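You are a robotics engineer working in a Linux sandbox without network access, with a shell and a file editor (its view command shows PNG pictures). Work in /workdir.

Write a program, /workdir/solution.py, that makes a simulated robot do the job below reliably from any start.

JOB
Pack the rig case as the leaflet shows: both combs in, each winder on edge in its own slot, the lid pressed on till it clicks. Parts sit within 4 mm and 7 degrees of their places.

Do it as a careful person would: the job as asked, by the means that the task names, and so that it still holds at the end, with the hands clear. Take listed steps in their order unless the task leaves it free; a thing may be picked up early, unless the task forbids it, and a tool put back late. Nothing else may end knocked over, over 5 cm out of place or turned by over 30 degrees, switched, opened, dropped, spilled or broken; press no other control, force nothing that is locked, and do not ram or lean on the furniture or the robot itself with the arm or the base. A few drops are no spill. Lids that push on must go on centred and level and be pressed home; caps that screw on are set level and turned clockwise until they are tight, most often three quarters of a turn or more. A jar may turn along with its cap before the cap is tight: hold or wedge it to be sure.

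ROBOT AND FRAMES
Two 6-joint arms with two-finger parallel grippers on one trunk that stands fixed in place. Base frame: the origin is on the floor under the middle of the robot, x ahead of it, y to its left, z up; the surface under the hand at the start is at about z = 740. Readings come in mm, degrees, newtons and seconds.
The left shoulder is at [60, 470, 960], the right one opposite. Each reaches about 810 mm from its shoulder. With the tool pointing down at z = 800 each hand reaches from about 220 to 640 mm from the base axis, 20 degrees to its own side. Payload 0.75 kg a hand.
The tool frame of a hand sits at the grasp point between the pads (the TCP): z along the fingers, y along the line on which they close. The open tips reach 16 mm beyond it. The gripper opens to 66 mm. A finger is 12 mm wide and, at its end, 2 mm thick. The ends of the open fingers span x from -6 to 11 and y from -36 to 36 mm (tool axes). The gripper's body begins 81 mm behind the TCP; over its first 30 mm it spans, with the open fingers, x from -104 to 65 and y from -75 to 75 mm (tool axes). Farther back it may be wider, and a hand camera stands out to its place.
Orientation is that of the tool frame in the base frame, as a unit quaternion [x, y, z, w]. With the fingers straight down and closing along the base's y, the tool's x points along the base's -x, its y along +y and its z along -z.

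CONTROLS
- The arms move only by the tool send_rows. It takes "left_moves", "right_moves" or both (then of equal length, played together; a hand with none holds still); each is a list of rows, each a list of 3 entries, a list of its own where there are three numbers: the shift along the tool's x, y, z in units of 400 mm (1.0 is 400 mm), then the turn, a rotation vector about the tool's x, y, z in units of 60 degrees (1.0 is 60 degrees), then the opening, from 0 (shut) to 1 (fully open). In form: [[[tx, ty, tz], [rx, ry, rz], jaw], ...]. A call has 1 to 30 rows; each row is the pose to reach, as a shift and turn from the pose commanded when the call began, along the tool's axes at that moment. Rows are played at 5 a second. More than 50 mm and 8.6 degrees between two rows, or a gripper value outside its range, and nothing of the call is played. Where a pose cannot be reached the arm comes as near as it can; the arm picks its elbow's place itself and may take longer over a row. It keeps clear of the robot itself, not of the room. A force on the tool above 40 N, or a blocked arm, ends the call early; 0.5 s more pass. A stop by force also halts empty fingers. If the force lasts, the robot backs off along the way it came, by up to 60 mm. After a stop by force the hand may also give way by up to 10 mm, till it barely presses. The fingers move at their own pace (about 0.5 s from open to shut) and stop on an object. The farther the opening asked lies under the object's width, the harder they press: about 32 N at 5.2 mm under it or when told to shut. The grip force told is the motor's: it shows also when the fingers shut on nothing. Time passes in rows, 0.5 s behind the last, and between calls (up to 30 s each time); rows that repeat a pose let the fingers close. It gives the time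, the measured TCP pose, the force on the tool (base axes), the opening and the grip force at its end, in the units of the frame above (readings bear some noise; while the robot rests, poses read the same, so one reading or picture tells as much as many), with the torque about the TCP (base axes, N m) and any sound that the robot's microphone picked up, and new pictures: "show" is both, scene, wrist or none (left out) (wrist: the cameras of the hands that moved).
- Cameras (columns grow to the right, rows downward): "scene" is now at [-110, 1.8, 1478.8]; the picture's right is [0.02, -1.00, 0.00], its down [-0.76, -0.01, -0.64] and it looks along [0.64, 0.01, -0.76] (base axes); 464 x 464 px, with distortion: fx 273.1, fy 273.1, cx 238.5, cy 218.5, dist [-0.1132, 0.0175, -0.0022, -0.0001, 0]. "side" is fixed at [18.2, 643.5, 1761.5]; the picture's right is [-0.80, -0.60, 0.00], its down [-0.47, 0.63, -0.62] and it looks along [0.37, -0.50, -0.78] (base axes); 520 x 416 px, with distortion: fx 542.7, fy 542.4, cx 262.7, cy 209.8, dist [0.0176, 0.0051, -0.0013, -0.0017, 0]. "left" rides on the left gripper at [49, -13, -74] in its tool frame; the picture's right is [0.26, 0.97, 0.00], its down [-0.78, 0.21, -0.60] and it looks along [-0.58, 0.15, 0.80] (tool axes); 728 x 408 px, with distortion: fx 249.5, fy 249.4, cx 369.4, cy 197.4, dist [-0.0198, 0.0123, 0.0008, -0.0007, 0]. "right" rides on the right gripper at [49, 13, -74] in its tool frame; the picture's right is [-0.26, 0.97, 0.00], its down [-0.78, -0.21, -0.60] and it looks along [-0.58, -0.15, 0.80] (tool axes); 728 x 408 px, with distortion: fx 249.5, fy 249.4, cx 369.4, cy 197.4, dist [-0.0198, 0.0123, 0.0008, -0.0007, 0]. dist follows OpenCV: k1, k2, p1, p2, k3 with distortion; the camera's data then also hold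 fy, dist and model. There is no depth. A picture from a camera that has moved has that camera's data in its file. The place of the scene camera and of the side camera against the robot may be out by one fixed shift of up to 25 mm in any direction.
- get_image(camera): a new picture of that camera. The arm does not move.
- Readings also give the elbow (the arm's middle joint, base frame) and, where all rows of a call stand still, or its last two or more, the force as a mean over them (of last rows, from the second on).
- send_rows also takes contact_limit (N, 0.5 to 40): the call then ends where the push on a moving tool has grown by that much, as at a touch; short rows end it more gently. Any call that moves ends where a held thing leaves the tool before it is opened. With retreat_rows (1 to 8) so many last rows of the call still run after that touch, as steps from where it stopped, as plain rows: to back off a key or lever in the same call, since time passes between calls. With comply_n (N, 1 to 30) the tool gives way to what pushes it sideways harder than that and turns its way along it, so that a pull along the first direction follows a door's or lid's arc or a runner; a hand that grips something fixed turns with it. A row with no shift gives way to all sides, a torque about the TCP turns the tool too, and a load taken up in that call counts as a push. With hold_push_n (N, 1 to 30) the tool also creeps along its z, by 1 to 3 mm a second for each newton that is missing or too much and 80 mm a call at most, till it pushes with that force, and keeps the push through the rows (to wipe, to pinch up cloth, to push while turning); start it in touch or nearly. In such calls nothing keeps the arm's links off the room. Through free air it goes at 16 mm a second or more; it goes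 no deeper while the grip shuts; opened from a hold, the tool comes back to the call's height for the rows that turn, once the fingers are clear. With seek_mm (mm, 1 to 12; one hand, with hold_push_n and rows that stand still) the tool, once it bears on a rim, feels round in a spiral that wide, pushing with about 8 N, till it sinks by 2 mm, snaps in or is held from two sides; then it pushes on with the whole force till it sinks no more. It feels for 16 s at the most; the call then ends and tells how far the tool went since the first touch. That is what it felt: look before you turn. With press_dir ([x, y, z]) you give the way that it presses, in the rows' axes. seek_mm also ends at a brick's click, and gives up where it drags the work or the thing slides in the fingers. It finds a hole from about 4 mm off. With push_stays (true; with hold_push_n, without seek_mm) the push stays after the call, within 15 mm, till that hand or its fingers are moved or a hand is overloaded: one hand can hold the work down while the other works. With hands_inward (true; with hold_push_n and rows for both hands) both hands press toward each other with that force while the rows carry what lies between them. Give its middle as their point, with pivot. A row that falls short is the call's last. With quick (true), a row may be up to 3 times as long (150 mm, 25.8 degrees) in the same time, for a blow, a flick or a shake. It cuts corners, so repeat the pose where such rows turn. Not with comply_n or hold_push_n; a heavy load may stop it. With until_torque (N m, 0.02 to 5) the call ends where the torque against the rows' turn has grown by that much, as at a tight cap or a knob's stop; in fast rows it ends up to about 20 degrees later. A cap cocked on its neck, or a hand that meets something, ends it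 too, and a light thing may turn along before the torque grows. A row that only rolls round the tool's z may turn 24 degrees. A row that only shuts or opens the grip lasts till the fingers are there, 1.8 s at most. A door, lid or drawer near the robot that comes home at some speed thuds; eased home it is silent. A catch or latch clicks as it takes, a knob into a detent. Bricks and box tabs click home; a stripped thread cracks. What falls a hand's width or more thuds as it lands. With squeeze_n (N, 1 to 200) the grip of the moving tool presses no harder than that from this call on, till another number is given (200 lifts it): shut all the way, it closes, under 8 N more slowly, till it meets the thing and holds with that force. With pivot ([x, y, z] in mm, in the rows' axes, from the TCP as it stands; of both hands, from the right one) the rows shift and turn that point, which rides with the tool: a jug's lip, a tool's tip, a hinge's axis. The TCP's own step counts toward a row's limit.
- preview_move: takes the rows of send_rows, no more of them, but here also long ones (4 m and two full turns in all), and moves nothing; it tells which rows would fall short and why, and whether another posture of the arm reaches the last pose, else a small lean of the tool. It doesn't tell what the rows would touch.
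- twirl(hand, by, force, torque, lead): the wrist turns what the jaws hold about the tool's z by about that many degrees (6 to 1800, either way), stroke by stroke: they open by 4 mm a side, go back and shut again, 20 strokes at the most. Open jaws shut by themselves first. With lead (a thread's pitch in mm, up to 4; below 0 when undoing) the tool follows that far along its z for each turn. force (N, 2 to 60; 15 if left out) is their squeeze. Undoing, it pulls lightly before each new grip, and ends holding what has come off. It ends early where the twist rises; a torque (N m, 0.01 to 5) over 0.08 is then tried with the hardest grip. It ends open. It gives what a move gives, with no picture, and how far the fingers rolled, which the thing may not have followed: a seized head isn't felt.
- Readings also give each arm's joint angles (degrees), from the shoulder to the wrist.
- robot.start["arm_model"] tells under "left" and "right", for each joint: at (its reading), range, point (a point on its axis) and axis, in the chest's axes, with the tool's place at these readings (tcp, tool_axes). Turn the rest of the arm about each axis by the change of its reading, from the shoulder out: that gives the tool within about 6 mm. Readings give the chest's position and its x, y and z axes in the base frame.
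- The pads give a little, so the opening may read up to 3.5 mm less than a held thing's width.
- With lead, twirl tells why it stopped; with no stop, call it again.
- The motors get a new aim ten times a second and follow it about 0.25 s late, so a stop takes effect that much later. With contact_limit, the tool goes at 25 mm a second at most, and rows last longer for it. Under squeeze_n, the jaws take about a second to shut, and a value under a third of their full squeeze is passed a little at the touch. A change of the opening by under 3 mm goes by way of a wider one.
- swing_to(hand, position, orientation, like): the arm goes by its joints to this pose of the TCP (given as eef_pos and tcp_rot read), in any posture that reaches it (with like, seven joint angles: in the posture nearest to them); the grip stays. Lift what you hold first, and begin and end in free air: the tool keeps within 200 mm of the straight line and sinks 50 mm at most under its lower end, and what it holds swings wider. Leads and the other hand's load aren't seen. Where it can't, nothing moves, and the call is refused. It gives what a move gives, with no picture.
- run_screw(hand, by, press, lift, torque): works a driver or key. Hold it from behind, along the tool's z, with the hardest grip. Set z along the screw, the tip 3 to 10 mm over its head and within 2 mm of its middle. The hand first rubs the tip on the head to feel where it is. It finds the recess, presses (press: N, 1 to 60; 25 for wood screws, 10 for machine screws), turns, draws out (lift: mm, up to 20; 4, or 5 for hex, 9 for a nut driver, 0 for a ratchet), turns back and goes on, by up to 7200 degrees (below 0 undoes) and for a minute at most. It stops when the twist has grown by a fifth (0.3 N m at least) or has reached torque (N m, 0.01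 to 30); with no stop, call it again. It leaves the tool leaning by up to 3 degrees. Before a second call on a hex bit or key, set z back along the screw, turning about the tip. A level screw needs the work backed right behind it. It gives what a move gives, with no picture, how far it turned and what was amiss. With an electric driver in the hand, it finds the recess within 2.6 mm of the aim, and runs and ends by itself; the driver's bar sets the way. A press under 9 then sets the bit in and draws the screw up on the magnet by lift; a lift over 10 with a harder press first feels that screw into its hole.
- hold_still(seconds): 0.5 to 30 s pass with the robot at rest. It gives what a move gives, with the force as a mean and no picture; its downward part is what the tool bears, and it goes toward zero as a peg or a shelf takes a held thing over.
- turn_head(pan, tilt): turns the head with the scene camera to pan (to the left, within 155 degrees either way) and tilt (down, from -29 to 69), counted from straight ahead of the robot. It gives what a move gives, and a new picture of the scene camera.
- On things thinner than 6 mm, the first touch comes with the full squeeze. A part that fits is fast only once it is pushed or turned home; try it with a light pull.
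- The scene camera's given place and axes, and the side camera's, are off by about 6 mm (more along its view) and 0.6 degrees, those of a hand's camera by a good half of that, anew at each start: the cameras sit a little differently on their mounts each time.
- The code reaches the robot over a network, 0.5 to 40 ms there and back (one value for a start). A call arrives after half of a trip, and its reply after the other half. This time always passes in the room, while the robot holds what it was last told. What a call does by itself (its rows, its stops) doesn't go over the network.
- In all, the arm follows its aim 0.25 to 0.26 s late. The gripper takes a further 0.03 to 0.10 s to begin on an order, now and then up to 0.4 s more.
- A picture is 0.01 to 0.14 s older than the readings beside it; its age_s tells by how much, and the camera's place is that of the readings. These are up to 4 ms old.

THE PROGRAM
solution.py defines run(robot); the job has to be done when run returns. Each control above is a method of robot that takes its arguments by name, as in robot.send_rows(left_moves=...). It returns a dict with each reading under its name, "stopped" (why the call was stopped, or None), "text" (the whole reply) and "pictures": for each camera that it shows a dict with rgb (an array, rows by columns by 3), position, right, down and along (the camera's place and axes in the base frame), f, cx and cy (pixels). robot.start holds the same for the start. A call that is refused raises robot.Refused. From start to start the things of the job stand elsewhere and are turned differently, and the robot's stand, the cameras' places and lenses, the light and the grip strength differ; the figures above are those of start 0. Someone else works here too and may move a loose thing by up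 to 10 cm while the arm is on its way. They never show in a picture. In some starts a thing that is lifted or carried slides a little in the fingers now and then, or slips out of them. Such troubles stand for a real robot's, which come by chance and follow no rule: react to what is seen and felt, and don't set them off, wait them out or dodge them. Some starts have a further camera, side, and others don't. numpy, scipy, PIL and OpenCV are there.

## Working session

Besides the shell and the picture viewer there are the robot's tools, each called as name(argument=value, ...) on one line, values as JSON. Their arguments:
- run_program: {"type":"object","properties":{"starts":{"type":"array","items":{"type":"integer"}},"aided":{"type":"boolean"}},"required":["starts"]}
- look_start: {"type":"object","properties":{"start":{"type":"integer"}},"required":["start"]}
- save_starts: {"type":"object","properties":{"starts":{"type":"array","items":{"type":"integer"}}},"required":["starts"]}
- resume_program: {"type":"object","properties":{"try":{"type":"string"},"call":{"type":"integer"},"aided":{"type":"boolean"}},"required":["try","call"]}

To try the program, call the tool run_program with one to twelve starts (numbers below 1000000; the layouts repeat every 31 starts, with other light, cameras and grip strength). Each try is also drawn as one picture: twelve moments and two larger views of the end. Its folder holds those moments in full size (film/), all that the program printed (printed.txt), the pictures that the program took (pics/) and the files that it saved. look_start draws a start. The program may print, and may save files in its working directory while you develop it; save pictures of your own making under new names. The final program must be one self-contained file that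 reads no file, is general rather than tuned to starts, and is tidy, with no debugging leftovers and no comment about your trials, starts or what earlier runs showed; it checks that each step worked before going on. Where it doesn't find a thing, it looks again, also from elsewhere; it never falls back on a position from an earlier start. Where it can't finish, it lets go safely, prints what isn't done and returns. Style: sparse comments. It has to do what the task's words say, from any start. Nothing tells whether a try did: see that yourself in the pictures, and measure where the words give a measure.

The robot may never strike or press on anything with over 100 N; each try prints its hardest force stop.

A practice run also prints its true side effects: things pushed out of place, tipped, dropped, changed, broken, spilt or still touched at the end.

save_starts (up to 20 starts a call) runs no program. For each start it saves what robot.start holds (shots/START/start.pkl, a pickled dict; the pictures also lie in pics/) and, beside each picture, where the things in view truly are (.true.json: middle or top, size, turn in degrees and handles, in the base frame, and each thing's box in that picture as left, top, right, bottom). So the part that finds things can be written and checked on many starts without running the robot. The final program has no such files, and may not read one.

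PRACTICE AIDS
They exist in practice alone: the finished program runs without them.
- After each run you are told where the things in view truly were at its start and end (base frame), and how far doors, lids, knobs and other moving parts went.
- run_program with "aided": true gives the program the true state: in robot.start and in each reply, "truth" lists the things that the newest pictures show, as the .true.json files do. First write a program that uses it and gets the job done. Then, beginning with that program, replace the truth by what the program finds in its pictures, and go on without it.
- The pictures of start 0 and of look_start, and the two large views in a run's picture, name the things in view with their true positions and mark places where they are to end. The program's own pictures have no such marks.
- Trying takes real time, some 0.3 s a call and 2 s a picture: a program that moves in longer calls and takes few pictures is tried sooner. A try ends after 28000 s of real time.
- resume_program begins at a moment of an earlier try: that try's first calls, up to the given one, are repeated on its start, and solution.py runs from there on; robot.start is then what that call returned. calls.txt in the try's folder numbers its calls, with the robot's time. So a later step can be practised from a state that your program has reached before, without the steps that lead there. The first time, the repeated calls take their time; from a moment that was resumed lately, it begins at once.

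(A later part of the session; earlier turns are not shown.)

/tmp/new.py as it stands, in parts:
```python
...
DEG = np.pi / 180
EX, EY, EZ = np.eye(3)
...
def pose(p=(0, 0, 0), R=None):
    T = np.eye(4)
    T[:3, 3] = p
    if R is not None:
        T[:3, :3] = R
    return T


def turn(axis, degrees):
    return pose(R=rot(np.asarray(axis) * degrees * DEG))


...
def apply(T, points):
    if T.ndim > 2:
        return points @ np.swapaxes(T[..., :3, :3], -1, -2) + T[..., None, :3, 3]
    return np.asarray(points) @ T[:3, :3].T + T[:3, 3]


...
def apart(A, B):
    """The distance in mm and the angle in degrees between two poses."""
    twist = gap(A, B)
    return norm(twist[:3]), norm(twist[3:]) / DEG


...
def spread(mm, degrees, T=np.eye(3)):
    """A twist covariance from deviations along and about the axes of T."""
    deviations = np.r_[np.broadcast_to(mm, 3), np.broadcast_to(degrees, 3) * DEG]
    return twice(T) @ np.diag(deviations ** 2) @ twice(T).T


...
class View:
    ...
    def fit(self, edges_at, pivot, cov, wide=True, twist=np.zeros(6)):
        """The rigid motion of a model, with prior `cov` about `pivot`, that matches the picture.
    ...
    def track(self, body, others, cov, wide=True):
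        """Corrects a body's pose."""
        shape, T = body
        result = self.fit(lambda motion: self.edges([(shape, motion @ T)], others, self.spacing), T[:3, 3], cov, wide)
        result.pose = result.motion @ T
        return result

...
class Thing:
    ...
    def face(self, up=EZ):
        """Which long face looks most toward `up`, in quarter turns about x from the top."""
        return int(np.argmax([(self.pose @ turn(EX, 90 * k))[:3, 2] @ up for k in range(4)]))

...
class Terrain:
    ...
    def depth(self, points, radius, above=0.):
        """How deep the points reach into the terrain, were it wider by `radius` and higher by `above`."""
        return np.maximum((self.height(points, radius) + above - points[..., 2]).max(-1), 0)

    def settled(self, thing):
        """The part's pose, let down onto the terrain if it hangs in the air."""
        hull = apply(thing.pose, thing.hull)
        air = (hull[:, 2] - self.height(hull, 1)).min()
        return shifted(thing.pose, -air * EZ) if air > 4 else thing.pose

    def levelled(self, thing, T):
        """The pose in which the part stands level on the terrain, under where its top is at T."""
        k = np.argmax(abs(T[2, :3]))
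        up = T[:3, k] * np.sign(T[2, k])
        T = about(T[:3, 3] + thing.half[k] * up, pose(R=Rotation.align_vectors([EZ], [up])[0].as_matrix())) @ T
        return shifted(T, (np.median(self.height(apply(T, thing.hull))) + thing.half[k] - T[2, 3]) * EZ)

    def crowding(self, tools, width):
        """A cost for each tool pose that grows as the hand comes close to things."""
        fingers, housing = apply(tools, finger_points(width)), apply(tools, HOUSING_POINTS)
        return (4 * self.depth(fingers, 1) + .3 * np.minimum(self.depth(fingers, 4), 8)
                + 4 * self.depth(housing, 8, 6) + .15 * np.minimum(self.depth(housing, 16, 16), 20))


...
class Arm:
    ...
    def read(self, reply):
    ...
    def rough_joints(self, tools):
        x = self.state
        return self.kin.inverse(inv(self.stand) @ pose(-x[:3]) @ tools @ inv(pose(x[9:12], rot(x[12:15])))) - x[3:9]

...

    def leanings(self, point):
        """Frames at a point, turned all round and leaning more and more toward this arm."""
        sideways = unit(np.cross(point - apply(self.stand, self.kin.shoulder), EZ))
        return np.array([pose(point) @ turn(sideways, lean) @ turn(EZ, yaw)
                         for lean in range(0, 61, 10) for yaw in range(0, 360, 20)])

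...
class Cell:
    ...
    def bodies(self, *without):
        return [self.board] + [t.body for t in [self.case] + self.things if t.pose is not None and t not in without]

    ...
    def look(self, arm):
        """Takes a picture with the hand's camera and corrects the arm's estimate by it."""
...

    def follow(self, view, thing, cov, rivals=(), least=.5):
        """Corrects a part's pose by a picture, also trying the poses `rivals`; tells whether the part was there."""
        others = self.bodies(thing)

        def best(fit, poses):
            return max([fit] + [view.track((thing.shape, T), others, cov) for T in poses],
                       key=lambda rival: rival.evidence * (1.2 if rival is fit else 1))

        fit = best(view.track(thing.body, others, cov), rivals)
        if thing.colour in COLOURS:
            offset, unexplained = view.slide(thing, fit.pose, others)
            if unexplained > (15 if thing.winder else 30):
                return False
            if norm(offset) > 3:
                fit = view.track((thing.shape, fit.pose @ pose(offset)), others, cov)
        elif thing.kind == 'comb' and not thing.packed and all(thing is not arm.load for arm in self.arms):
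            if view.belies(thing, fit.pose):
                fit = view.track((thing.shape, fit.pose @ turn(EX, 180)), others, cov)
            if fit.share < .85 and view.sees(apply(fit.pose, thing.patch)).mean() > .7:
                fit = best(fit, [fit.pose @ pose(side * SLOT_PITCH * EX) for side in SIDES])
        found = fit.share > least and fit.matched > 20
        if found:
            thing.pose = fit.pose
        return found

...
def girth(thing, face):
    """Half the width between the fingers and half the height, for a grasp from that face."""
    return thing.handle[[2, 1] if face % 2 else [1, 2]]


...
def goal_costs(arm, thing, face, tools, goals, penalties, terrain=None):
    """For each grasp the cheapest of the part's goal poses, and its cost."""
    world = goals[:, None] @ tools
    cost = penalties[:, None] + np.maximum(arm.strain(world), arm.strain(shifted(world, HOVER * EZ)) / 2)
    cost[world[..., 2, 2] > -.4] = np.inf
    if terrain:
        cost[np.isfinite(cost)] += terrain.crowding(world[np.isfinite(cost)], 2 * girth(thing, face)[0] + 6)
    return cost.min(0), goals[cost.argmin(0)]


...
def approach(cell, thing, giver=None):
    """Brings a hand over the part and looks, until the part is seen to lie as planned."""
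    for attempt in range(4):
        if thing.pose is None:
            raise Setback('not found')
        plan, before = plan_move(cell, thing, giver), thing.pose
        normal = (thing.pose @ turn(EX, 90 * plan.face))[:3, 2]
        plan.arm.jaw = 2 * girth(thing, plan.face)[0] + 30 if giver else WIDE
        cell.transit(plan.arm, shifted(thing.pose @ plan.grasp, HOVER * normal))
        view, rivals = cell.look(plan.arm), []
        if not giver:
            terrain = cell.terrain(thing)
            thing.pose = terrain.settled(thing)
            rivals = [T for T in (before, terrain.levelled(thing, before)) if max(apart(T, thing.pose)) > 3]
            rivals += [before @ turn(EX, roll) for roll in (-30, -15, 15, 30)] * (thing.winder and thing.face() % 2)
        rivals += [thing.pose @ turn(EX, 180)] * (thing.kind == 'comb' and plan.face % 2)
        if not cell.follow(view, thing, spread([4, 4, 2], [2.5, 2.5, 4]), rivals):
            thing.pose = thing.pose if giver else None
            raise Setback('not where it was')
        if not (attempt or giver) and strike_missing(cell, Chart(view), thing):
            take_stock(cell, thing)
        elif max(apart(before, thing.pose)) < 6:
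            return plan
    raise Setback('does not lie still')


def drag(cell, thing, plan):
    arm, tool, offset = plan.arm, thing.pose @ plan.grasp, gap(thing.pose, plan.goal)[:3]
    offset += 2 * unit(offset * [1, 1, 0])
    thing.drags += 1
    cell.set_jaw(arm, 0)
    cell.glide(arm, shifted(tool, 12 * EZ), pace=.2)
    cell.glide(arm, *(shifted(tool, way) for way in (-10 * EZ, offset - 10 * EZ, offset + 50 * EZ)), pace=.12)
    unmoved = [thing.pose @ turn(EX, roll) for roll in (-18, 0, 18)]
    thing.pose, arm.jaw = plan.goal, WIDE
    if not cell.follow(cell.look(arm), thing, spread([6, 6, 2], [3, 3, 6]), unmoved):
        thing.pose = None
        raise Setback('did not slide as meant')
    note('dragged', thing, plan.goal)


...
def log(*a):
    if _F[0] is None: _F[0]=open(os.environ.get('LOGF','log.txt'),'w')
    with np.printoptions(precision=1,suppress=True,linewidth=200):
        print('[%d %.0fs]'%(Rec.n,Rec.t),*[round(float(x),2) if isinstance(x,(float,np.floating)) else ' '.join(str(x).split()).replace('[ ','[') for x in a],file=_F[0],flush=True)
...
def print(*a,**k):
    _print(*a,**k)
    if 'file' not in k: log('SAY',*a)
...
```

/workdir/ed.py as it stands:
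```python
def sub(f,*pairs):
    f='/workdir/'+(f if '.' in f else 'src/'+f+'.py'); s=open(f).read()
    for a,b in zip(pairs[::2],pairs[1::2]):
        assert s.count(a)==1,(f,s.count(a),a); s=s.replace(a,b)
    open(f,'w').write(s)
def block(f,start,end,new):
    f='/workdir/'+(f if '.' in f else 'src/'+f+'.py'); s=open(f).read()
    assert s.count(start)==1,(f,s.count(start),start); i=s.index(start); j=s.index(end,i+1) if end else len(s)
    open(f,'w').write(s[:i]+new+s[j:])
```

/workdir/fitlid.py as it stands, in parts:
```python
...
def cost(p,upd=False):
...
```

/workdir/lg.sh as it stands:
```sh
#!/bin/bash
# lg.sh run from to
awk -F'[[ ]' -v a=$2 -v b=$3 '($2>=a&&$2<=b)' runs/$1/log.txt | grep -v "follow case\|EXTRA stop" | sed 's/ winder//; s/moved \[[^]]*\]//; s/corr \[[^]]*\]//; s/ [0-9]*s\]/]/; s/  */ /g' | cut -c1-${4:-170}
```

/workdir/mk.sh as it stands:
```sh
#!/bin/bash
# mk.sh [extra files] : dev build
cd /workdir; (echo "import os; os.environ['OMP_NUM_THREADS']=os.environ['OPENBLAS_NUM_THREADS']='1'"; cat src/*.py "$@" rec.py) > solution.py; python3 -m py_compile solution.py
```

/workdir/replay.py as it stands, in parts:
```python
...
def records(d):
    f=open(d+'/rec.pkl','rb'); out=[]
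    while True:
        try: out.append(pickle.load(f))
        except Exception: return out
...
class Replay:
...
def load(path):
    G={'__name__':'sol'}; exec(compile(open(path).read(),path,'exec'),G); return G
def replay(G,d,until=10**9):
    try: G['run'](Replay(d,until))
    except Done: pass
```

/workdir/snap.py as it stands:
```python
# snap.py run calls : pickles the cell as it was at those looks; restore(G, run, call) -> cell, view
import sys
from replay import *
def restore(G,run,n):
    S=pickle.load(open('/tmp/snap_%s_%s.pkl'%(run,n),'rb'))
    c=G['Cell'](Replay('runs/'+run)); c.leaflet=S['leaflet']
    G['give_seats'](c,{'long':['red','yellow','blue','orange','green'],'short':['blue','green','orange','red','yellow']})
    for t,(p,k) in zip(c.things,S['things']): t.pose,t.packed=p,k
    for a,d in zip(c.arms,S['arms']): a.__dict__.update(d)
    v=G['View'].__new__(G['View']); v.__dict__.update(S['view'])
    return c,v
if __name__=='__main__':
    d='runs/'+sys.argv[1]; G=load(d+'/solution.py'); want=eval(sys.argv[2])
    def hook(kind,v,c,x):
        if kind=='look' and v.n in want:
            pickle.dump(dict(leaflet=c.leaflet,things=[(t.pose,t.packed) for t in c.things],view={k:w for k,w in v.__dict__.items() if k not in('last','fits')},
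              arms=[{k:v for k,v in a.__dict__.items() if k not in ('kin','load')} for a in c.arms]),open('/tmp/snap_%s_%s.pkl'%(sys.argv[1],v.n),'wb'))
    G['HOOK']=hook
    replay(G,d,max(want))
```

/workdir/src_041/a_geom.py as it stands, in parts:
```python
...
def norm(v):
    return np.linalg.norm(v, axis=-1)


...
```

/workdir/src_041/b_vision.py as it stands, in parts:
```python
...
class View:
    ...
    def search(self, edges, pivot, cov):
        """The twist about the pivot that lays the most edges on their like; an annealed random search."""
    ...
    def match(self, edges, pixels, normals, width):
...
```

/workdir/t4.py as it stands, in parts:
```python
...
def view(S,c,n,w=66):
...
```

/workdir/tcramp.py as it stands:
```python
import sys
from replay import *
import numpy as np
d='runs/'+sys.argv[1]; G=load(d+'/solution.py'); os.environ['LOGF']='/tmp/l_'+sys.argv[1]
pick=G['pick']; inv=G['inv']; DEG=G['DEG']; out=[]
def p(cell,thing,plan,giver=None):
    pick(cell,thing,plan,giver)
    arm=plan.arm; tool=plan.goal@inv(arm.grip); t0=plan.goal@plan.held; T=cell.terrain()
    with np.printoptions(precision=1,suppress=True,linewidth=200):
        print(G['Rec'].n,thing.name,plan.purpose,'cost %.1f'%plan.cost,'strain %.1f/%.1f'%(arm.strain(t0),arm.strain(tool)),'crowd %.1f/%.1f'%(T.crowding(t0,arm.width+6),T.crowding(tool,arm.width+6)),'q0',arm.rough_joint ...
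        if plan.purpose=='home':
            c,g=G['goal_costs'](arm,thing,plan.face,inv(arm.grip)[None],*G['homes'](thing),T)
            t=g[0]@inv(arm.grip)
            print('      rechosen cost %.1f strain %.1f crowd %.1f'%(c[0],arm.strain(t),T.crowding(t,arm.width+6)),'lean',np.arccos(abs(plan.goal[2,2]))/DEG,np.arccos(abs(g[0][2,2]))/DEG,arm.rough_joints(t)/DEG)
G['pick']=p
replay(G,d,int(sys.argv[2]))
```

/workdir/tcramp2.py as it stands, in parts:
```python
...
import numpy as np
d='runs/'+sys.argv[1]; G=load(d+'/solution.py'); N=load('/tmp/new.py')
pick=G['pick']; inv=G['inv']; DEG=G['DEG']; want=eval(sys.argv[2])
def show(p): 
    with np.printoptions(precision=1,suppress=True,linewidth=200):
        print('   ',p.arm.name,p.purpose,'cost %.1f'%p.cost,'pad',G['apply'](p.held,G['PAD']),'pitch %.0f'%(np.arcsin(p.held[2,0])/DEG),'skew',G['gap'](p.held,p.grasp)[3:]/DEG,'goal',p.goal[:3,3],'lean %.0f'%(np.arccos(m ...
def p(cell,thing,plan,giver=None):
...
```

```bash
cd /workdir && ./lg.sh 041_start37210 495 546 140 | grep -v "look \|confirm \(long\|short\)"; echo; ./lg.sh 041_start37227 570 605 140 | grep -v "look \|confirm \(long\|short\)"; grep -h "PLAN lid" runs/041_*/log.txt | cut -c1-160
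```

```text
[496] follow comb False 0 0.0 
[496] PLAN lid at [10.1 -334. 25.4] right home cost 7.21 face 0 pad [-12. 0. 16.2] pitch 40.0 skew [5. 0.3 8. ] goal [-0.2 0.2 43. ] lean 0.
[499] follow lid True 761 0.9 
[500] pickmiss 0 [1. -5.2] jaw 30.0 span 14.0
[501] pickmiss 1 [0.7 -8.4] jaw 30.0 span 14.0
[503] follow lid True 445 0.68 
[503] pickmiss 2 [-0.3 -4.1] jaw 30.0 span 14.0
[504] pickmiss 3 [-1. -0.4] jaw 30.0 span 14.0
[505] grasp off [0.6 0.6 1.3 -0.2 -0.1 0. ]
[508] follow lid True 408 0.71 
[508] held [-3. -0. -1.]
[510] follow comb False 14 0.93 
[510] follow lid True 478 0.89 
[511] move right err [-2.4 -2.2 -8.9 -0.7 0.8 0.4] dq*10 [-0.4 7.6 -1. -2.1 5.4 -1.3] q [32. 67. 31. 38. 67. 113.]
[511] aligned off [-2.8 -2.4 10.9 -0.7 0.8 0.4]
[512] follow comb False 18 1.0 
[512] follow lid True 413 0.83 
[512] p 0.0 f 1.2 w 0 off [-2.5 -1.9 10.9 -0.7 0.8 0.5]
[514] p 2.9 f 0.8 w 0 off [0.3 0.5 12.3 -0.5 1.3 -0.1]
[515] p 3.8 f 1.8 w 0 off [1.4 0.5 10.1 -0.5 1.3 -0.1]
[516] p 3.0 f 1.5 w 0 off [1.3 0.2 8.4 -0.5 1.4 -0.1]
[517] p 3.4 f 1.1 w 0 off [1.9 0.4 7.7 -0.5 1.1 -0.1]
[518] p 3.6 f 2.5 w 0 off [1.8 -0.2 7. -0.6 1.2 -0. ]
[519] p 4.2 f 2.7 w 0 off [1.7 -0.2 6.6 -0.5 1.2 0. ]
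[520] p 3.7 f 2.9 w 0 off [1.7 0. 5.2 -0.5 1.2 0. ]
[521] p 2.2 f 4.7 w 0 off [0.9 0.6 0.8 -0. 1. 0.2]
[522] EXTRA heard snap
[522] SAY lid: out of reach
[527] press 4.2 [2.3 3.8 12.8]
[528] press 3.9 [2.1 4.1 9.3]
[529] press 4.2 [2.5 4. 5.4]
[530] press 6.5 [2.7 4. 4.4]
[531] press 8.1 [3.5 5. 4.3]
[532] press 11.4 [4.3 5.7 4.5]
[533] press 14.0 [5.1 6.3 4.3]
[534] press 16.1 [5.5 6.7 4.2]
[535] press 18.1 [6.3 7.4 4.1]
[536] press 21.1 [6.9 8.1 4.3]
[539] follow comb False 18 0.43 
[539] confirm lid 295 0.60
[543] follow comb False 11 0.65 
[543] confirm lid 277 0.60
[545] confirm lid 443 0.85
[545] SAY The case is packed and its lid has clicked.
[546] cpu 53.44 {'locate': 5.6, 'move': 1.0, 'look': 7.5, 'track': 14.3, 'plan_move': 12.7, 'follow': 8.0}

[571] PLAN lid at [-27.7 -330. 25.4] right home cost 2.0 face 0 pad [0. 0. 16.2] pitch 48.0 skew [0. 0. 0.] goal [0.6 0.1 43. ] lean 0.03
[575] follow lid True 804 0.87 
[576] pickmiss 0 [-1.4 -7.1] jaw 27.5 span 11.5
[577] pickmiss 1 [1.5 -7.9] jaw 27.5 span 11.5
[579] follow lid True 381 0.94 
[579] pickmiss 2 [1. -4.4] jaw 27.5 span 11.5
[580] pickmiss 3 [-0.5 -0.3] jaw 27.5 span 11.5
[580] grasp off [0.5 0.3 -0.3 -0.1 -0.4 -0.1]
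[582] SAY lid: slipped out of the fingers
[588] identify lid 0.80
[588] PLAN lid at [-28.8 -329.5 24.6] right home cost 2.01 face 0 pad [0. 0. 16.2] pitch 48.0 skew [0. 0. 0.] goal [0.6 0.1 43. ] lean 0.03
[591] follow lid True 844 0.88 
[592] pickmiss 0 [0.7 -6.3] jaw 27.5 span 11.5
[593] pickmiss 1 [-0.1 -9.8] jaw 27.5 span 11.5
[595] follow lid True 386 0.87 
[595] pickmiss 2 [-0.8 -2.9] jaw 27.5 span 11.5
[596] pickmiss 3 [-1.8 -1.8] jaw 27.5 span 11.5
[597] grasp off [0.5 0.1 1.1 -0.1 -0.1 -0.4]
[600] follow lid True 309 0.88 
[600] held [-0. 0. -0.]
[602] follow lid True 341 0.91 
[603] aligned off [0.4 0.1 18.6 -0.3 -0.1 0.1]
[604] follow lid True 373 0.93 
[604] p 0.0 f 2.5 w 0 off [-0.1 -0.6 18. -0.3 -0.2 0.1]
[605] p 0.1 f 1.9 w 0 off [-0.3 -0.9 14.6 -0.3 -0.1 -0.1]
[520 751s] PLAN lid at [10.1 -334.1 25.4] right aside cost 7.33 face 0 pad [0. 0. 16.2] pitch 24.0 skew [0. 0. 0.] goal [5. -300. 25.] lean 0.0
[543 783s] PLAN lid at [6.6 -299.6 24.8] right home cost 1.98 face 0 pad [0. 0. 16.2] pitch 48.0 skew [0. 0. 0.] goal [-0.4 -0.1 43.1] lean 0.03
[496 711s] PLAN lid at [-49.5 -279.6 25.1] right home cost 4.45 face 0 pad [-12. 0. 16.2] pitch 40.0 skew [0. 0. 0.] goal [-0.2 -0.3 43.1] lean 0.01
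[521 764s] PLAN lid at [-18.2 -286.8 25. ] right home cost 7.66 face 0 pad [-12. 0. 16.2] pitch 40.0 skew [0. -0. -8.] goal [0.1 0. 43. ] lean 0.02
[596 1004s] PLAN lid at [-26.4 -289.4 25. ] right home cost 0.03 face 0 pad [0. 0. 16.2] pitch 24.0 skew [0. 0. 0.] goal [-0.1 0.3 43. ] lean 0.05
[491 743s] PLAN lid at [-67.7 -294.4 24.7] right home cost 0.76 face 0 pad [0. 0. 16.2] pitch 40.0 skew [0. 0. 0.] goal [-0.1 -0.4 43.1] lean 0.02
[510 769s] PLAN lid at [-55.1 -322.9 25.2] right aside cost 8.41 face 0 pad [0. 0. 16.2] pitch 16.0 skew [0. 0. 0.] goal [-55. -300. 25.] lean 0.0
[532 803s] PLAN lid at [-55.3 -299.7 24.9] right home cost 3.29 face 0 pad [-12. 0. 16.2] pitch 48.0 skew [0. 0. 0.] goal [-0.1 -0. 43.1] lean 0.04
[496 707s] PLAN lid at [10.1 -334. 25.4] right home cost 7.21 face 0 pad [-12. 0. 16.2] pitch 40.0 skew [5. 0.3 8. ] goal [-0.2 0.2 43. ] lean 0.04
[506 733s] PLAN lid at [-48.8 -279.6 25.1] right home cost 4.68 face 0 pad [-12. 0. 16.2] pitch 48.0 skew [0. -0. 8.] goal [0.1 0.2 43. ] lean 0.04
[517 779s] PLAN lid at [55.3 -270.6 25.4] right home cost 0.03 face 0 pad [0. 0. 16.2] pitch 16.0 skew [0. 0. 0.] goal [0.5 -0.4 43. ] lean 0.04
[571 884s] PLAN lid at [-27.7 -330. 25.4] right home cost 2.0 face 0 pad [0. 0. 16.2] pitch 48.0 skew [0. 0. 0.] goal [0.6 0.1 43. ] lean 0.03
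[588 921s] PLAN lid at [-28.8 -329.5 24.6] right home cost 2.01 face 0 pad [0. 0. 16.2] pitch 48.0 skew [0. 0. 0.] goal [0.6 0.1 43. ] lean 0.03
[523 762s] PLAN lid at [10. -333.1 26.7] right home cost 6.84 face 0 pad [-12. 0. 16.2] pitch 40.0 skew [5. 0.3 8. ] goal [-0. 0.3 42.9] lean 0.06
[523 744s] PLAN lid at [-49.4 -279.6 25.2] right home cost 4.21 face 0 pad [-12. 0. 16.2] pitch 40.0 skew [0. 0. 0.] goal [-0.2 -1.2 43.1] lean 0.01
```

```bash
cd /workdir && export OMP_NUM_THREADS=1 && cp solution.py /tmp/old.py && PYTHONPATH=. python3 - <<'E'
from ed import *
sub('f_cell','''    def follow(self, view, thing, cov, rivals=(), least=.5):
        """Corrects a part's pose by a picture, also trying the poses `rivals`; tells whether the part was there."""
        others = self.bodies(thing)

        def best(fit, poses):
            return max([fit] + [view.track((thing.shape, T), others, cov) for T in poses],
                       key=lambda rival: rival.evidence * (1.2 if rival is fit else 1))
''','''    def follow(self, view, thing, cov, rivals=(), least=.5, ground=None):
        """Corrects a part's pose by a picture, also trying the poses `rivals`; tells whether the part was there.

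        A pose counts the less, the deeper it sinks into the terrain `ground`."""
        others, core = self.bodies(thing), thing.hull * (1 - [3, 0, 2] / thing.half)

        def merit(fit):
            sunk = ground.depth(apply(fit.pose, core), 0) if ground else 0
            return fit.evidence / (1 + min(sunk / 2, 1.5) ** 2)

        def best(fit, poses):
            return max([fit] + [view.track((thing.shape, T), others, cov) for T in poses],
                       key=lambda rival: merit(rival) * (1.2 if rival is fit else 1))
''')
sub('i_pack','''        view, rivals = cell.look(plan.arm), []
        if not giver:
            terrain = cell.terrain(thing)
            thing.pose = terrain.settled(thing)
            rivals = [T for T in (before, terrain.levelled(thing, before)) if max(apart(T, thing.pose)) > 3]
            rivals += [before @ turn(EX, roll) for roll in (-30, -15, 15, 30)] * (thing.winder and thing.face() % 2)
''','''        view, terrain, rivals = cell.look(plan.arm), cell.terrain(thing), []
        flat = not giver and thing.winder and thing.face() % 2
        if not giver:
            thing.pose = terrain.settled(thing)
            rivals = [T for T in (before, terrain.levelled(thing, before)) if max(apart(T, thing.pose)) > 3]
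            rivals += [before @ turn(EX, roll) for roll in (-30, -15, 15, 30)] * flat
''',"spread([4, 4, 2], [2.5, 2.5, 4]), rivals):","spread([4, 4, 2], [2.5, 2.5, 4]), rivals, ground=terrain if flat else None):",
"spread([6, 6, 2], [3, 3, 6]), unmoved):","spread([6, 6, 2], [3, 3, 6]), unmoved, ground=cell.terrain(thing)):")
E
./mk.sh; cp solution.py /tmp/new.py
cat > troll2.py <<'E'
# replays a run; at each look at a flat winder with rivals, lists what old and new follow make of it
import sys,copy
from replay import *
import numpy as np
d='runs/'+sys.argv[1]; G=load(d+'/solution.py'); N=load('/tmp/new.py'); DEG=G['DEG']; N['log']=lambda *a:0
np.set_printoptions(precision=1,suppress=True,linewidth=200)
f0=G['Cell'].follow; out=[]
def f(cell,view,thing,cov,rivals=(),least=.5):
    if thing.winder and len(rivals)>=3:
        T=cell.terrain(thing); others=cell.bodies(thing); core=thing.hull*(1-[3,0,2]/thing.half)
        fits=[view.track((thing.shape,P),others,cov) for P in [thing.pose]+list(rivals)]
        rows=[(np.arcsin(x.pose[2,2])/DEG,x.matched,x.share,x.evidence,T.depth(G['apply'](x.pose,core),0),x.pose[2,3]) for x in fits]
        b=np.r_[1.2,np.ones(len(rivals))]; R=np.array(rows); o=np.argmax(R[:,3]*b); n=np.argmax(R[:,3]*b/(1+np.minimum(R[:,4]/2,1.5)**2))
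        print(sys.argv[1][-5:],G['Rec'].n,thing.name[:-7],'prior %.0f'%(np.arcsin(thing.pose[2,2])/DEG),' | '.join('%s %.0f %d %.2f s%.1f z%.1f'%(k,*R[i,[0,1,2,4,5]]) for k,i in (('own',0),('old',o),('new',n)) if i or k=='own'),flush=True)
    return f0(cell,view,thing,cov,rivals,least)
G['Cell'].follow=f; G['_print']=lambda *a,**k:0
replay(G,d)
E
for r in 37202 37226 37204 37227 37210 37203; do timeout 150 python3 troll2.py 041_start$r; done
```

```text
37202 422 short blue prior 10 own 10 55 0.89 s0.0 z-0.5 | old 24 81 0.93 s1.6 z-1.1 | new -4 80 0.88 s0.0 z-0.7
37202 425 short blue prior 24 own 14 82 0.59 s0.0 z-0.8 | old 10 135 0.96 s0.0 z-0.9 | new 10 135 0.96 s0.0 z-0.9
37202 428 short blue prior 10 own 10 60 0.94 s0.0 z-0.2 | old -4 82 0.90 s0.0 z-0.5 | new -4 82 0.90 s0.0 z-0.5
37202 430 short blue prior -4 own -4 91 0.87 s0.0 z-0.5 | old 10 134 0.96 s0.0 z-0.5 | new 10 134 0.96 s0.0 z-0.5
37202 449 short blue prior 10 own 10 60 0.94 s0.0 z-0.5 | old 25 81 0.92 s2.0 z-0.9 | new -4 82 0.90 s0.0 z-0.3
37202 452 short blue prior 25 own 14 80 0.58 s0.0 z-0.5 | old 10 131 0.94 s0.0 z-0.7 | new 10 131 0.94 s0.0 z-0.7
37202 455 short blue prior 10 own 10 58 0.97 s0.0 z-0.1 | old 24 82 0.91 s2.1 z-1.1
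37202 458 short blue prior 24 own 14 75 0.54 s0.1 z-0.8 | old 10 133 0.95 s0.0 z-0.9 | new 10 133 0.95 s0.0 z-0.9
37202 476 short blue prior 10 own 10 57 0.95 s0.0 z-0.3 | old -4 82 0.91 s0.0 z-0.6 | new -4 82 0.91 s0.0 z-0.6
37202 478 short blue prior -4 own -4 60 0.81 s0.0 z-1.2 | old 11 132 0.96 s0.0 z-0.5 | new 11 132 0.96 s0.0 z-0.5
37202 480 short blue prior 11 own 11 59 0.95 s0.0 z-0.1 | old -4 84 0.89 s0.0 z-0.3 | new -4 84 0.89 s0.0 z-0.3
37202 482 short blue prior -4 own -3 54 0.81 s2.2 z-0.7 | old 11 128 0.96 s0.0 z-0.5 | new 11 128 0.96 s0.0 z-0.5
37202 503 short blue prior 11 own 11 56 0.92 s0.0 z-0.7 | old -4 81 0.90 s0.0 z-0.6 | new -4 81 0.90 s0.0 z-0.6
37202 505 short blue prior -4 own -3 91 0.88 s2.3 z-0.8 | old 11 130 0.96 s0.0 z-0.6 | new 11 130 0.96 s0.0 z-0.6
37202 507 short blue prior 11 own 11 60 0.97 s0.0 z-0.3
37226 443 short blue prior -0 own -1 99 0.94 s0.5 z-7.8
37226 448 short blue prior -0 own -0 164 0.96 s1.4 z-8.2
37226 451 short blue prior -0 own -0 106 0.95 s0.0 z-6.6
37204 297 short red prior -0 own -0 101 0.94 s0.0 z-6.5
37204 416 short green prior 0 own 0 94 0.99 s0.0 z-6.4
37227 125 long orange prior 1 own 0 116 0.98 s0.3 z-7.7
37227 332 short red prior 1 own 1 98 0.97 s0.7 z-7.2
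37227 336 short red prior -0 own -0 99 0.96 s0.0 z-7.1
37227 339 short red prior -0 own -0 119 0.90 s0.9 z-8.0
37227 344 short red prior -0 own -0 130 0.92 s0.9 z-8.3
37227 347 short red prior -0 own 0 107 0.95 s0.0 z-7.4
37227 351 short red prior -0 own 1 106 0.93 s0.3 z-7.3
37227 353 short red prior 1 own 1 103 0.94 s0.2 z-7.3
37227 358 short red prior -0 own 0 100 0.98 s0.2 z-7.4
37227 360 short red prior 0 own 0 85 0.98 s0.6 z-8.0
37203 236 short yellow prior 0 own 0 98 0.92 s0.0 z-6.9
37203 356 short green prior -0 own -0 145 0.98 s0.0 z-6.9
37203 363 short green prior -0 own 0 142 0.98 s0.6 z-7.2
37203 365 short green prior 0 own 0 150 0.97 s0.0 z-6.6
37203 370 short green prior -0 own 0 153 0.95 s0.0 z-6.8
37203 373 short green prior 0 own 0 91 0.97 s0.0 z-5.9
37203 382 short green prior 0 own -0 111 0.94 s0.0 z56.2
```

```bash
cd /workdir && export OMP_NUM_THREADS=1 && cp src_041/f_cell.py src_041/i_pack.py src/ && PYTHONPATH=. python3 - <<'E'
from ed import *
sub('f_cell','''        def best(fit, poses):
            return max([fit] + [view.track((thing.shape, T), others, cov) for T in poses],
                       key=lambda rival: rival.evidence * (1.2 if rival is fit else 1))
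''','''        def merit(fit):
            """A rolled winder shows more edges within the same outline, which must not count in its favour."""
            return fit.evidence / max(fit.shown * thing.winder, 60)

        def best(fit, poses):
            return max([fit] + [view.track((thing.shape, T), others, cov) for T in poses],
                       key=lambda rival: merit(rival) * (1.2 if rival is fit else 1))
''')
E
./mk.sh; cp solution.py /tmp/new.py; ls /tmp/snap_* | tr '\n' ' '
python3 - <<'E'
s=open('troll2.py').read()
s=s.replace("len(rivals)>=3","len(rivals)>=1").replace("R[:,3]*b/(1+np.minimum(R[:,4]/2,1.5)**2)","R[:,3]*b/np.maximum([x.shown for x in fits],60)").replace("        print(sys","        out.append(1)\n        if max(G['apart'](fits[o].pose,fits[n].pose))>1.5: print(np.round(G['apart'](fits[o].pose,fits[n].pose),1),len(rivals),sys").replace("if i or k=='own'","")+"print(len(out),'cases')\n"
open('troll3.py','w').write(s)
E
for r in 37202 37227 37203; do timeout 170 python3 troll3.py 041_start$r; done
```

```text
/tmp/snap_014_start26_40.pkl /tmp/snap_014_start2_505.pkl /tmp/snap_014_start3_418.pkl /tmp/snap_032_start18610_125.pkl /tmp/snap_032_start18610_136.pkl /tmp/snap_032_start18610_140.pkl /tmp/snap_032_start18610_153.pkl /tmp/snap_037_start12433_407.pkl /tmp/snap_037_start12433_411.pkl /tmp/snap_037_start12433_413.pkl /tmp/snap_037_start12433_417.pkl /tmp/snap_037_start12433_430.pkl /tmp/snap_037_start12433_436.pkl /tmp/snap_037_start12433_473.pkl /tmp/snap_037_start12433_491.pkl /tmp/snap_037_start12433_496.pkl /tmp/snap_041_start37202_422.pkl /tmp/snap_041_start37202_425.pkl /tmp/snap_041_start37202_428.pkl /tmp/snap_041_start37202_430.pkl /tmp/snap_041_start37202_452.pkl /tmp/snap_041_start37202_478.pkl /tmp/snap_041_start37202_507.pkl /tmp/snap_041_start37202_511.pkl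 /tmp/snap_041_start37202_521.pkl [0.9 2.6] 2 37202 215 long blue prior 88 own 88 92 0.68 s0.0 z72.7 | old 87 104 0.76 s0.0 z72.6 | new 87 76 0.78 s0.0 z72.9
[ 0.7 14.3] 5 37202 422 short blue prior 10 own 10 55 0.89 s0.0 z-0.5 | old 24 81 0.93 s1.6 z-1.1 | new 10 55 0.89 s0.0 z-0.5
[ 0.6 14.3] 5 37202 428 short blue prior 10 own 10 60 0.94 s0.0 z-0.2 | old -4 82 0.90 s0.0 z-0.5 | new 10 60 0.94 s0.0 z-0.2
[ 0.6 14.3] 5 37202 449 short blue prior 10 own 10 60 0.94 s0.0 z-0.5 | old 25 81 0.92 s2.0 z-0.9 | new 10 60 0.94 s0.0 z-0.5
[ 1.1 14. ] 5 37202 455 short blue prior 10 own 10 58 0.97 s0.0 z-0.1 | old 24 82 0.91 s2.1 z-1.1 | new 10 58 0.97 s0.0 z-0.1
[ 0.6 14.4] 5 37202 476 short blue prior 10 own 10 57 0.95 s0.0 z-0.3 | old -4 82 0.91 s0.0 z-0.6 | new 10 57 0.95 s0.0 z-0.3
[ 0.6 14.5] 5 37202 480 short blue prior 11 own 11 59 0.95 s0.0 z-0.1 | old -4 84 0.89 s0.0 z-0.3 | new 11 59 0.95 s0.0 z-0.1
[ 0.5 14.3] 5 37202 503 short blue prior 11 own 11 56 0.92 s0.0 z-0.7 | old -4 81 0.90 s0.0 z-0.6 | new 11 56 0.92 s0.0 z-0.7
49 cases
49 cases
43 cases
```

```bash
cd /workdir && export OMP_NUM_THREADS=1; python3 troll.py 037_start12433 [411,436,473,496] | awk '/prior/ || $0 ~ / 0\.[6-9][0-9] /'; ./lg.sh 041_start37227 325 375 165 | grep -E "PLAN|dragged|SAY"; ./lg.sh 041_start37203 350 385 165 | grep -E "PLAN|dragged|SAY"; grep -c dragged runs/041_*/log.txt | tr '\n' ' '
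```

```text
411 prior [163.5 351.1  -1.2] [-4.3 80.2 -8.9] eye [-11.  -11.5 149.4]
    -45 [163.7 351.9   0.4] [-5.7 56.  33.4] 75 94 0.80 48 air -3.6 low -15.6
    -30 [163.9 351.3  -2.2] [-5.  68.5 20.8] 79 131 0.60 29 air -8.0 low -15.2
    -15 [164.1 351.2  -1. ] [-4.8 82.5  5.7] 84 96 0.88 64 air -3.4 low -10.3
    0 [163.7 351.2  -1.2] [-3.9 80.3 -8.8] 86 92 0.93 75 air -0.9 low -10.7
    15 [164.1 351.2  -0.8] [ -4.5  66.2 -23.3] 83 130 0.64 34 air -2.0 low -14.0
436 prior [174.5 353.3  -7.5] [ 0. 90. -0.] eye [-67.6  23.9 113.9]
    -45 [168.2 359.1  -8.5] [ 1.2 45.1 44.9] 46 76 0.61 17 air -11.1 low -23.1
    -30 [165.  350.6  -9.4] [ 0.6 59.9 30.1] 47 71 0.66 21 air -13.5 low -21.2
    -15 [164.2 350.9  -8.8] [ 0.6 75.  15. ] 51 85 0.60 18 air -17.3 low -17.3
    30 [169.3 351.5  -6.6] [ -0.6  62.4 -27.6] 83 89 0.93 72 air -5.9 low -17.9
    45 [167.1 352.3  -8.6] [  1.   46.4 -43.6] 34 41 0.83 23 air -10.9 low -22.9
[330] PLAN short red at [-202.3 70.6 -5.5] right drag cost 11.06 face 3 pad [8.1 -0.5 10.3] pitch 10.54 skew [0. 0. 0.] goal [-213. 70.6 -7.5] lean 90.0
[336] dragged off [2.5 2.3 0.5 0.1 0.2 0.1]
[336] PLAN short red at [-210.5 72.9 -7.1] right drag cost 13.65 face 3 pad [-2.2 -2. 10.2] pitch -10.06 skew [0. 0. 0.] goal [-213. 32.9 -7.5] lean 90.0
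[344] dragged off [3.5 4.9 -0.7 0.2 0.1 -0.3]
[344] PLAN short red at [-209.5 37.8 -8.3] right drag cost 13.88 face 3 pad [-0.8 0. 9.4] pitch -0.22 skew [0. 0. 0.] goal [-213. 37.8 -7.5] lean 90.0
[351] dragged off [2.6 1.7 0.3 -0.6 -0.9 -0.2]
[351] PLAN short red at [-210.4 39.5 -7.3] right drag cost 19.3 face 3 pad [-3.6 -0.2 9.4] pitch 0.39 skew [0. 0. 0.] goal [-213. -0.5 -7.5] lean 90.0
[358] dragged off [2.9 4.9 0.1 -0.4 -0.4 -0.1]
[358] PLAN short red at [-210.1 4.4 -7.4] right pass cost 21.87 face 3 pad [-24. 0. 1.8] pitch -0.0 skew [-5. 0. 0.] goal [-164.1 10.5 85. ] lean 45.0
[371] PLAN short red at [-162.8 11. 83.3] left aside cost 8.16 face 0 pad [12. 0. 8.] pitch 8.0 skew [5. 0. 0.] goal [-145. 0. 15.] lean 0.0
[354] PLAN short green at [160.6 60.1 -7.8] left drag cost 65.2 face 3 pad [19.7 -0.1 9.4] pitch -12.69 skew [0. 0. 0.] goal [160.6 310.1 -7.5] lean 90.0
[363] dragged off [2.8 -3.9 0.4 -1.3 -0.4 7.9]
[363] PLAN short green at [163.4 306.2 -7.2] left drag cost 22.32 face 3 pad [2.9 -2.8 10.8] pitch -18.84 skew [0. 0. 0.] goal [175.4 306.2 -7.5] lean 90.0
[370] dragged off [3.1 -1.8 0.7 -0.4 -0.2 0.9]
[370] PLAN short green at [178.5 304.4 -6.8] left pass cost 14.47 face 3 pad [12. -0. 3.6] pitch 32.0 skew [0. -0. 24.] goal [-113.9 -42.2 85. ] lean 45.0
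[384] PLAN short green at [-113.7 -41.6 84.3] right home cost 3.73 face 0 pad [-24. 0. 8.] pitch -0.0 skew [0. 0. 0.] goal [-26.7 -68.1 21.9] lean 2.07
runs/041_start31010/log.txt:0 runs/041_start31025/log.txt:0 runs/041_start37200/log.txt:0 runs/041_start37202/log.txt:0 runs/041_start37203/log.txt:2 runs/041_start37204/log.txt:0 runs/041_start37210/log.txt:0 runs/041_start37225/log.txt:0 runs/041_start37226/log.txt:1 runs/041_start37227/log.txt:4 runs/041_start40310/log.txt:0 runs/041_start40325/log.txt:0 Traceback (most recent call last):
  File "/workdir/troll.py", line 11, in <module>
    print(n,'prior',t.pose[:3,3],np.arcsin(t.pose[2,:3])/DEG,'eye',v.pose[:3,3]-t.pose[:3,3])
                    ~~~~~~^^^^^^
TypeError: 'NoneType' object is not subscriptable
```

```bash
cd /workdir && export OMP_NUM_THREADS=1; python3 - <<'E'
from replay import *
import re, numpy as np
R=[]
for d in sorted(glob.glob('runs/0[34]*')):
    if not os.path.exists(d+'/log.txt') or d[5:8] in('038','039'): continue
    L=records(d); plan=None; a=None; w=0
    for l in open(d+'/log.txt'):
        m=re.match(r'\[(\d+) ',l)
        if not m: continue
        n=int(m[1])
        if 'PLAN' in l: plan=re.search(r'PLAN (.*) at .* (left|right) (\w+) cost ([\d.]+)',l).groups(); a=None
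        if 'aligned' in l and a is None and plan and plan[2]=='home': a=n
        if a and ('released' in l or 'SAY' in l):
            q=[L[k][2][plan[1]+'_joint angles'][3] for k in range(a,n-2)] or [99]; F=[np.linalg.norm(L[k][2][plan[1]+'_ft_force']) for k in range(a,n)] or [0]
            R.append((np.median(q),n-a,max(F),'SAY' in l,d[5:],plan[0],n)); a=None; plan=None
A=np.array([r[:4] for r in R],float)
for lo,hi in ((0,28),(28,31),(31,34),(34,38),(38,45),(45,60),(60,200)):
    B=A[(A[:,0]>=lo)&(A[:,0]<hi)]; print(lo,hi,len(B),'calls %.1f max %d'%(B[:,1].mean(),B[:,1].max()),'F %.0f max %.0f'%(B[:,2].mean(),B[:,2].max()),'setbacks',B[:,3].sum()) if len(B) else 0
for r in sorted(R)[:10]: print(r)
E
```

```text
0 28 5 calls 10.6 max 14 F 27 max 31 setbacks 4.0
28 31 1 calls 11.0 max 11 F 27 max 27 setbacks 0.0
31 34 5 calls 15.8 max 28 F 28 max 29 setbacks 0.0
34 38 25 calls 13.3 max 21 F 26 max 31 setbacks 0.0
38 45 162 calls 13.9 max 34 F 24 max 32 setbacks 0.0
45 60 317 calls 14.0 max 26 F 19 max 29 setbacks 0.0
60 200 238 calls 12.9 max 28 F 13 max 26 setbacks 0.0
(np.float64(25.7), 7, np.float64(31.170017645166645), True, '041_start37203', 'short green winder', 407)
(np.float64(25.7), 13, np.float64(26.205915362757317), True, '033_start15510', 'lid', 504)
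(np.float64(26.1), 11, np.float64(25.838924126209278), True, '041_start37210', 'lid', 522)
(np.float64(27.35), 8, np.float64(25.46252147765417), True, '033_start24810', 'lid', 546)
(np.float64(27.450000000000003), 14, np.float64(25.41220179362662), False, '041_start40310', 'lid', 552)
(np.float64(28.8), 11, np.float64(27.025358462007496), False, '033_start18610', 'lid', 544)
(np.float64(31.900000000000002), 28, np.float64(29.252179405986148), False, '041_start37227', 'short blue winder', 563)
(np.float64(32.15), 10, np.float64(28.634769075374084), False, '041_start31025', 'lid', 521)
(np.float64(32.25), 12, np.float64(28.850649906024646), False, '041_start40325', 'lid', 549)
(np.float64(32.3), 13, np.float64(27.75788176356402), False, '034_start18627', 'short yellow winder', 348)
```

```bash
cd /workdir && export OMP_NUM_THREADS=1 && PYTHONPATH=. python3 - <<'E'
from ed import *
sub('e_arm','''    def leanings(self, point):''','''    def stretch(self, tools):
        """A further cost for fine work with the elbow nearly straight, where the hand moves in jumps."""
        return (32 - self.rough_joints(tools)[..., 2] / DEG).clip(0) ** 2 / 3

    def leanings(self, point):''')
sub('h_plan','''        cost[np.isfinite(cost)] += terrain.crowding(world[np.isfinite(cost)], 2 * girth(thing, face)[0] + 6)
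''','''        reached = world[np.isfinite(cost)]
        cost[np.isfinite(cost)] += terrain.crowding(reached, 2 * girth(thing, face)[0] + 6) + arm.stretch(reached)
''')
E
./mk.sh; cp solution.py /tmp/new.py
cat > tplan.py <<'E'
import sys
from replay import *
import numpy as np
d='runs/'+sys.argv[1]; G=load(d+'/solution.py'); N=load('/tmp/new.py'); DEG=G['DEG']; N['log']=lambda *a:0; G['_print']=lambda *a,**k:0
G['Arm'].stretch=N['Arm'].stretch
np.set_printoptions(precision=1,suppress=True,linewidth=200)
def show(p): return ' '.join(map(str,(p.arm.name,p.purpose,'cost %.1f'%p.cost,'pad',G['apply'](p.held,G['PAD'])[0].round(),'pitch %.0f'%(np.arcsin(p.held[2,0])/DEG),'skew',(G['gap'](p.held,p.grasp)[3:]/DEG).round(),'lean %.0f'%(np.arccos(min(1,abs(p.goal[2,2])))/DEG),'q',(p.arm.rough_joints(p.goal@p.held)/DEG)[1:3])))
pm=G['plan_move']; n=[0]
def f(cell,thing,giver=None):
    p=pm(cell,thing,giver); n[0]+=1
    if p.purpose=='aside' or p.arm.rough_joints(p.goal@p.held)[2]<32*DEG and p.purpose!='drag':
        q=N['plan_move'](cell,thing,giver)
        if show(p)!=show(q): print(sys.argv[1][-5:],G['Rec'].n,thing.name,'\n   ',show(p),'\n   ',show(q),flush=True)
    return p
G['plan_move']=f
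replay(G,d); print(n, G['Rec'].n)
E
python3 -c "
from replay import *
import numpy as np
G=load('solution.py'); c=G['Cell'](Replay('runs/041_start37210')); print(c.arms[0].stretch(np.zeros((0,4,4))))"
for r in 37210 37203 40325 37227; do timeout 140 python3 tplan.py 041_start$r; done
```

```text
[]
[18] 546
[19] 532
[19] 573
[26] 634
```

```bash
cd /workdir && export OMP_NUM_THREADS=1; timeout 200 python3 tcramp.py 041_start37203 410 | grep -v rechosen | tail -3; timeout 200 python3 tcramp.py 041_start37210 530 | grep -v rechosen| tail -2;  timeout 200 python3 tcramp.py 041_start40310 550 | grep -v rechosen| tail -1
```

```text
382 short green winder pass cost 14.5 strain 0.0/0.1 crowd 0.0/0.0 q0 [-35.3  60.8  46.7 -55.2  85.8 -12.5] q [-35.5  61.8  44.5 -54.3  87.  -12. ] [ 0.4 -0.8  0.2 -0.1 -1.9 -0.5]
397 short green winder home cost 3.7 strain 0.7/0.6 crowd 0.0/0.0 q0 [ 44.8  61.7  38.9   2.8  76.3 -41.9] q [ 44.7  61.3  39.8   3.3  75.4 -42.1] [ 0.4  0.1 -0.2  0.1 -0.6 -0.1]
short green winder: stopped in row 15 (right hand): the force on the tool passed its limit at 40 N (the readings are from after the stop); the commanded pose is now the measured one
508 lid home cost 7.2 strain 1.1/4.8 crowd 0.0/0.0 q0 [ 32.4  63.8  39.2  38.9  59.1 108. ] q [ 31.9  67.6  32.   38.8  64.6 111.1] [-0.1 -0.3 -1.2  2.9  0.1  0.6]
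lid: out of reach
535 lid home cost 6.8 strain 1.1/4.3 crowd 0.0/0.0 q0 [ 32.4  63.8  39.4  39.3  58.8 107.6] q [ 32.   67.2  32.7  38.7  63.9 110.5] [-0.2 -0.4 -0.9  2.5  0.3  0.6]
```

```bash
cd /workdir; ./lg.sh 033_start15510 490 540 120 | grep -v "look \|confirm \(long\|short\)\|follow\|pickmiss\|press"; echo; ./lg.sh 033_start24810 536 600 120 | grep -v "look \|confirm \(long\|short\)\|follow\|pickmiss\|press"; grep -E "^\[(397|399|401) " runs/041_start37203/log.txt | grep "short green"
```

```text
[491] aligned off [-0.2 -1.6 15.9 -0.6 0.2 -0.2]
[492] p 0.0 f 1.5 w 0 off [-1. -1.9 15.7 -0.6 -0.1 -0.3]
[494] p 0.7 f 0.6 w 0 off [-0. -0.7 12.9 -0.7 0. 0.1]
[495] p 0.8 f 0.5 w 0 off [0.6 0.6 9.6 -0.6 -0. 0.1]
[496] p 2.0 f 1.5 w 0 off [0.5 0.6 9.4 -0.6 0. 0.1]
[497] p 1.8 f 2.0 w 0 off [0. 0.5 8. -0.7 0.1 0.1]
[498] p 1.0 f 1.9 w 0 off [0.2 0.6 4. -0.7 0.1 0.2]
[499] p 4.8 f 4.6 w 0 off [0.3 0.6 3.4 -0.7 0.1 0.3]
[501] p 5.2 f 5.3 w 0 off [0.5 0.7 3.4 -0.7 0. 0.3]
[502] p 5.6 f 5.7 w 0 off [0.6 0.8 3.3 -0.7 -0. 0.3]
[503] p 6.0 f 7.0 w 0 off [0.6 0.9 3.2 -0.6 -0. 0.3]
[504] SAY lid: out of reach
[505] PLAN lid at [0.9 1. 46.3] right home cost 2.98 face 0 pad [-12. 0. 16.2] pitch 48.0 skew [0. 0. 0.] goal [0.3 0. 4
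[512] grasp off [-0.5 -0.4 -0.5 0. -0.3 -0. ]
[514] move right err [-1.6 -1. -7.7 -0.7 0.5 -0.1] dq*10 [0.8 4.5 2.7 -3.9 -1.4 2.4] q [31. 59. 48. 50. 56. 99.]
[515] held [0. 0. 0.]
[518] aligned off [-0.2 -0.6 17.5 -0.4 -0. 0.1]
[519] p 0.0 f 1.5 w 0 off [-0.2 -0.9 17.2 -0.4 -0.1 0.1]
[520] p 1.9 f 2.2 w 0 off [-0.8 -0.7 15.7 -0.4 -0.2 0.2]
[521] p 1.5 f 2.6 w 0 off [-1. -0.8 12.1 -0.3 -0.1 0.1]
[522] p 0.0 f 2.3 w 0 off [-1.7 -0.9 7. -0.4 0.2 0.1]
[523] p 0.0 f 2.2 w 0 off [0. 0.1 3.7 -0.5 0.2 -0.1]
[524] p 2.5 f 4.0 w 0 off [0.1 0.7 2. -0.5 0.2 -0. ]
[525] p 4.0 f 5.8 w 0 off [0.2 0.8 1.4 -0.4 0.3 0.1]
[528] released off [-0.4 0.2 0.9 0.2 0. -0.4]

[538] aligned off [-2.2 -2.5 13.7 -0.6 0.7 -0. ]
[539] p 0.0 f 1.0 w 0 off [-2.4 -2.6 12. -0.7 0.8 0.1]
[540] p 3.0 f 0.3 w 0 off [0.7 0.6 11.5 -0.5 0.6 0.1]
[541] p 3.8 f 1.2 w 0 off [1.1 0.9 9.3 -0.5 0.6 0.1]
[542] p 3.5 f 1.9 w 0 off [0.8 0.7 8. -0.6 0.7 0.2]
[543] p 3.0 f 2.0 w 0 off [1.2 0.8 6.6 -0.5 0.5 0.2]
[544] p 0.7 f 1.8 w 0 off [1.1 0.7 3.2 -0.6 0.7 0.2]
[545] p 1.8 f 4.2 w 0 off [0.8 0.1 0.7 -0.2 0.8 0.4]
[546] EXTRA heard snap
[546] SAY lid: out of reach
[564] confirm lid 385 0.69
[567] confirm lid 298 0.63
[569] confirm lid 420 0.82
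[569] SAY The case is packed and its lid has clicked.
[397 601s] follow short green winder True 54 0.87 moved [1.1 -2.7 2.9 -0.2 -6.7 -6.3] 
[399 606s] follow short green winder True 31 0.48 moved [-0.1 1.8 2.8 9.9 -0.1 0.4] 
[401 609s] follow short green winder True 41 0.63 moved [-0.1 2.2 3.6 9.8 -0.1 0.3] 
```

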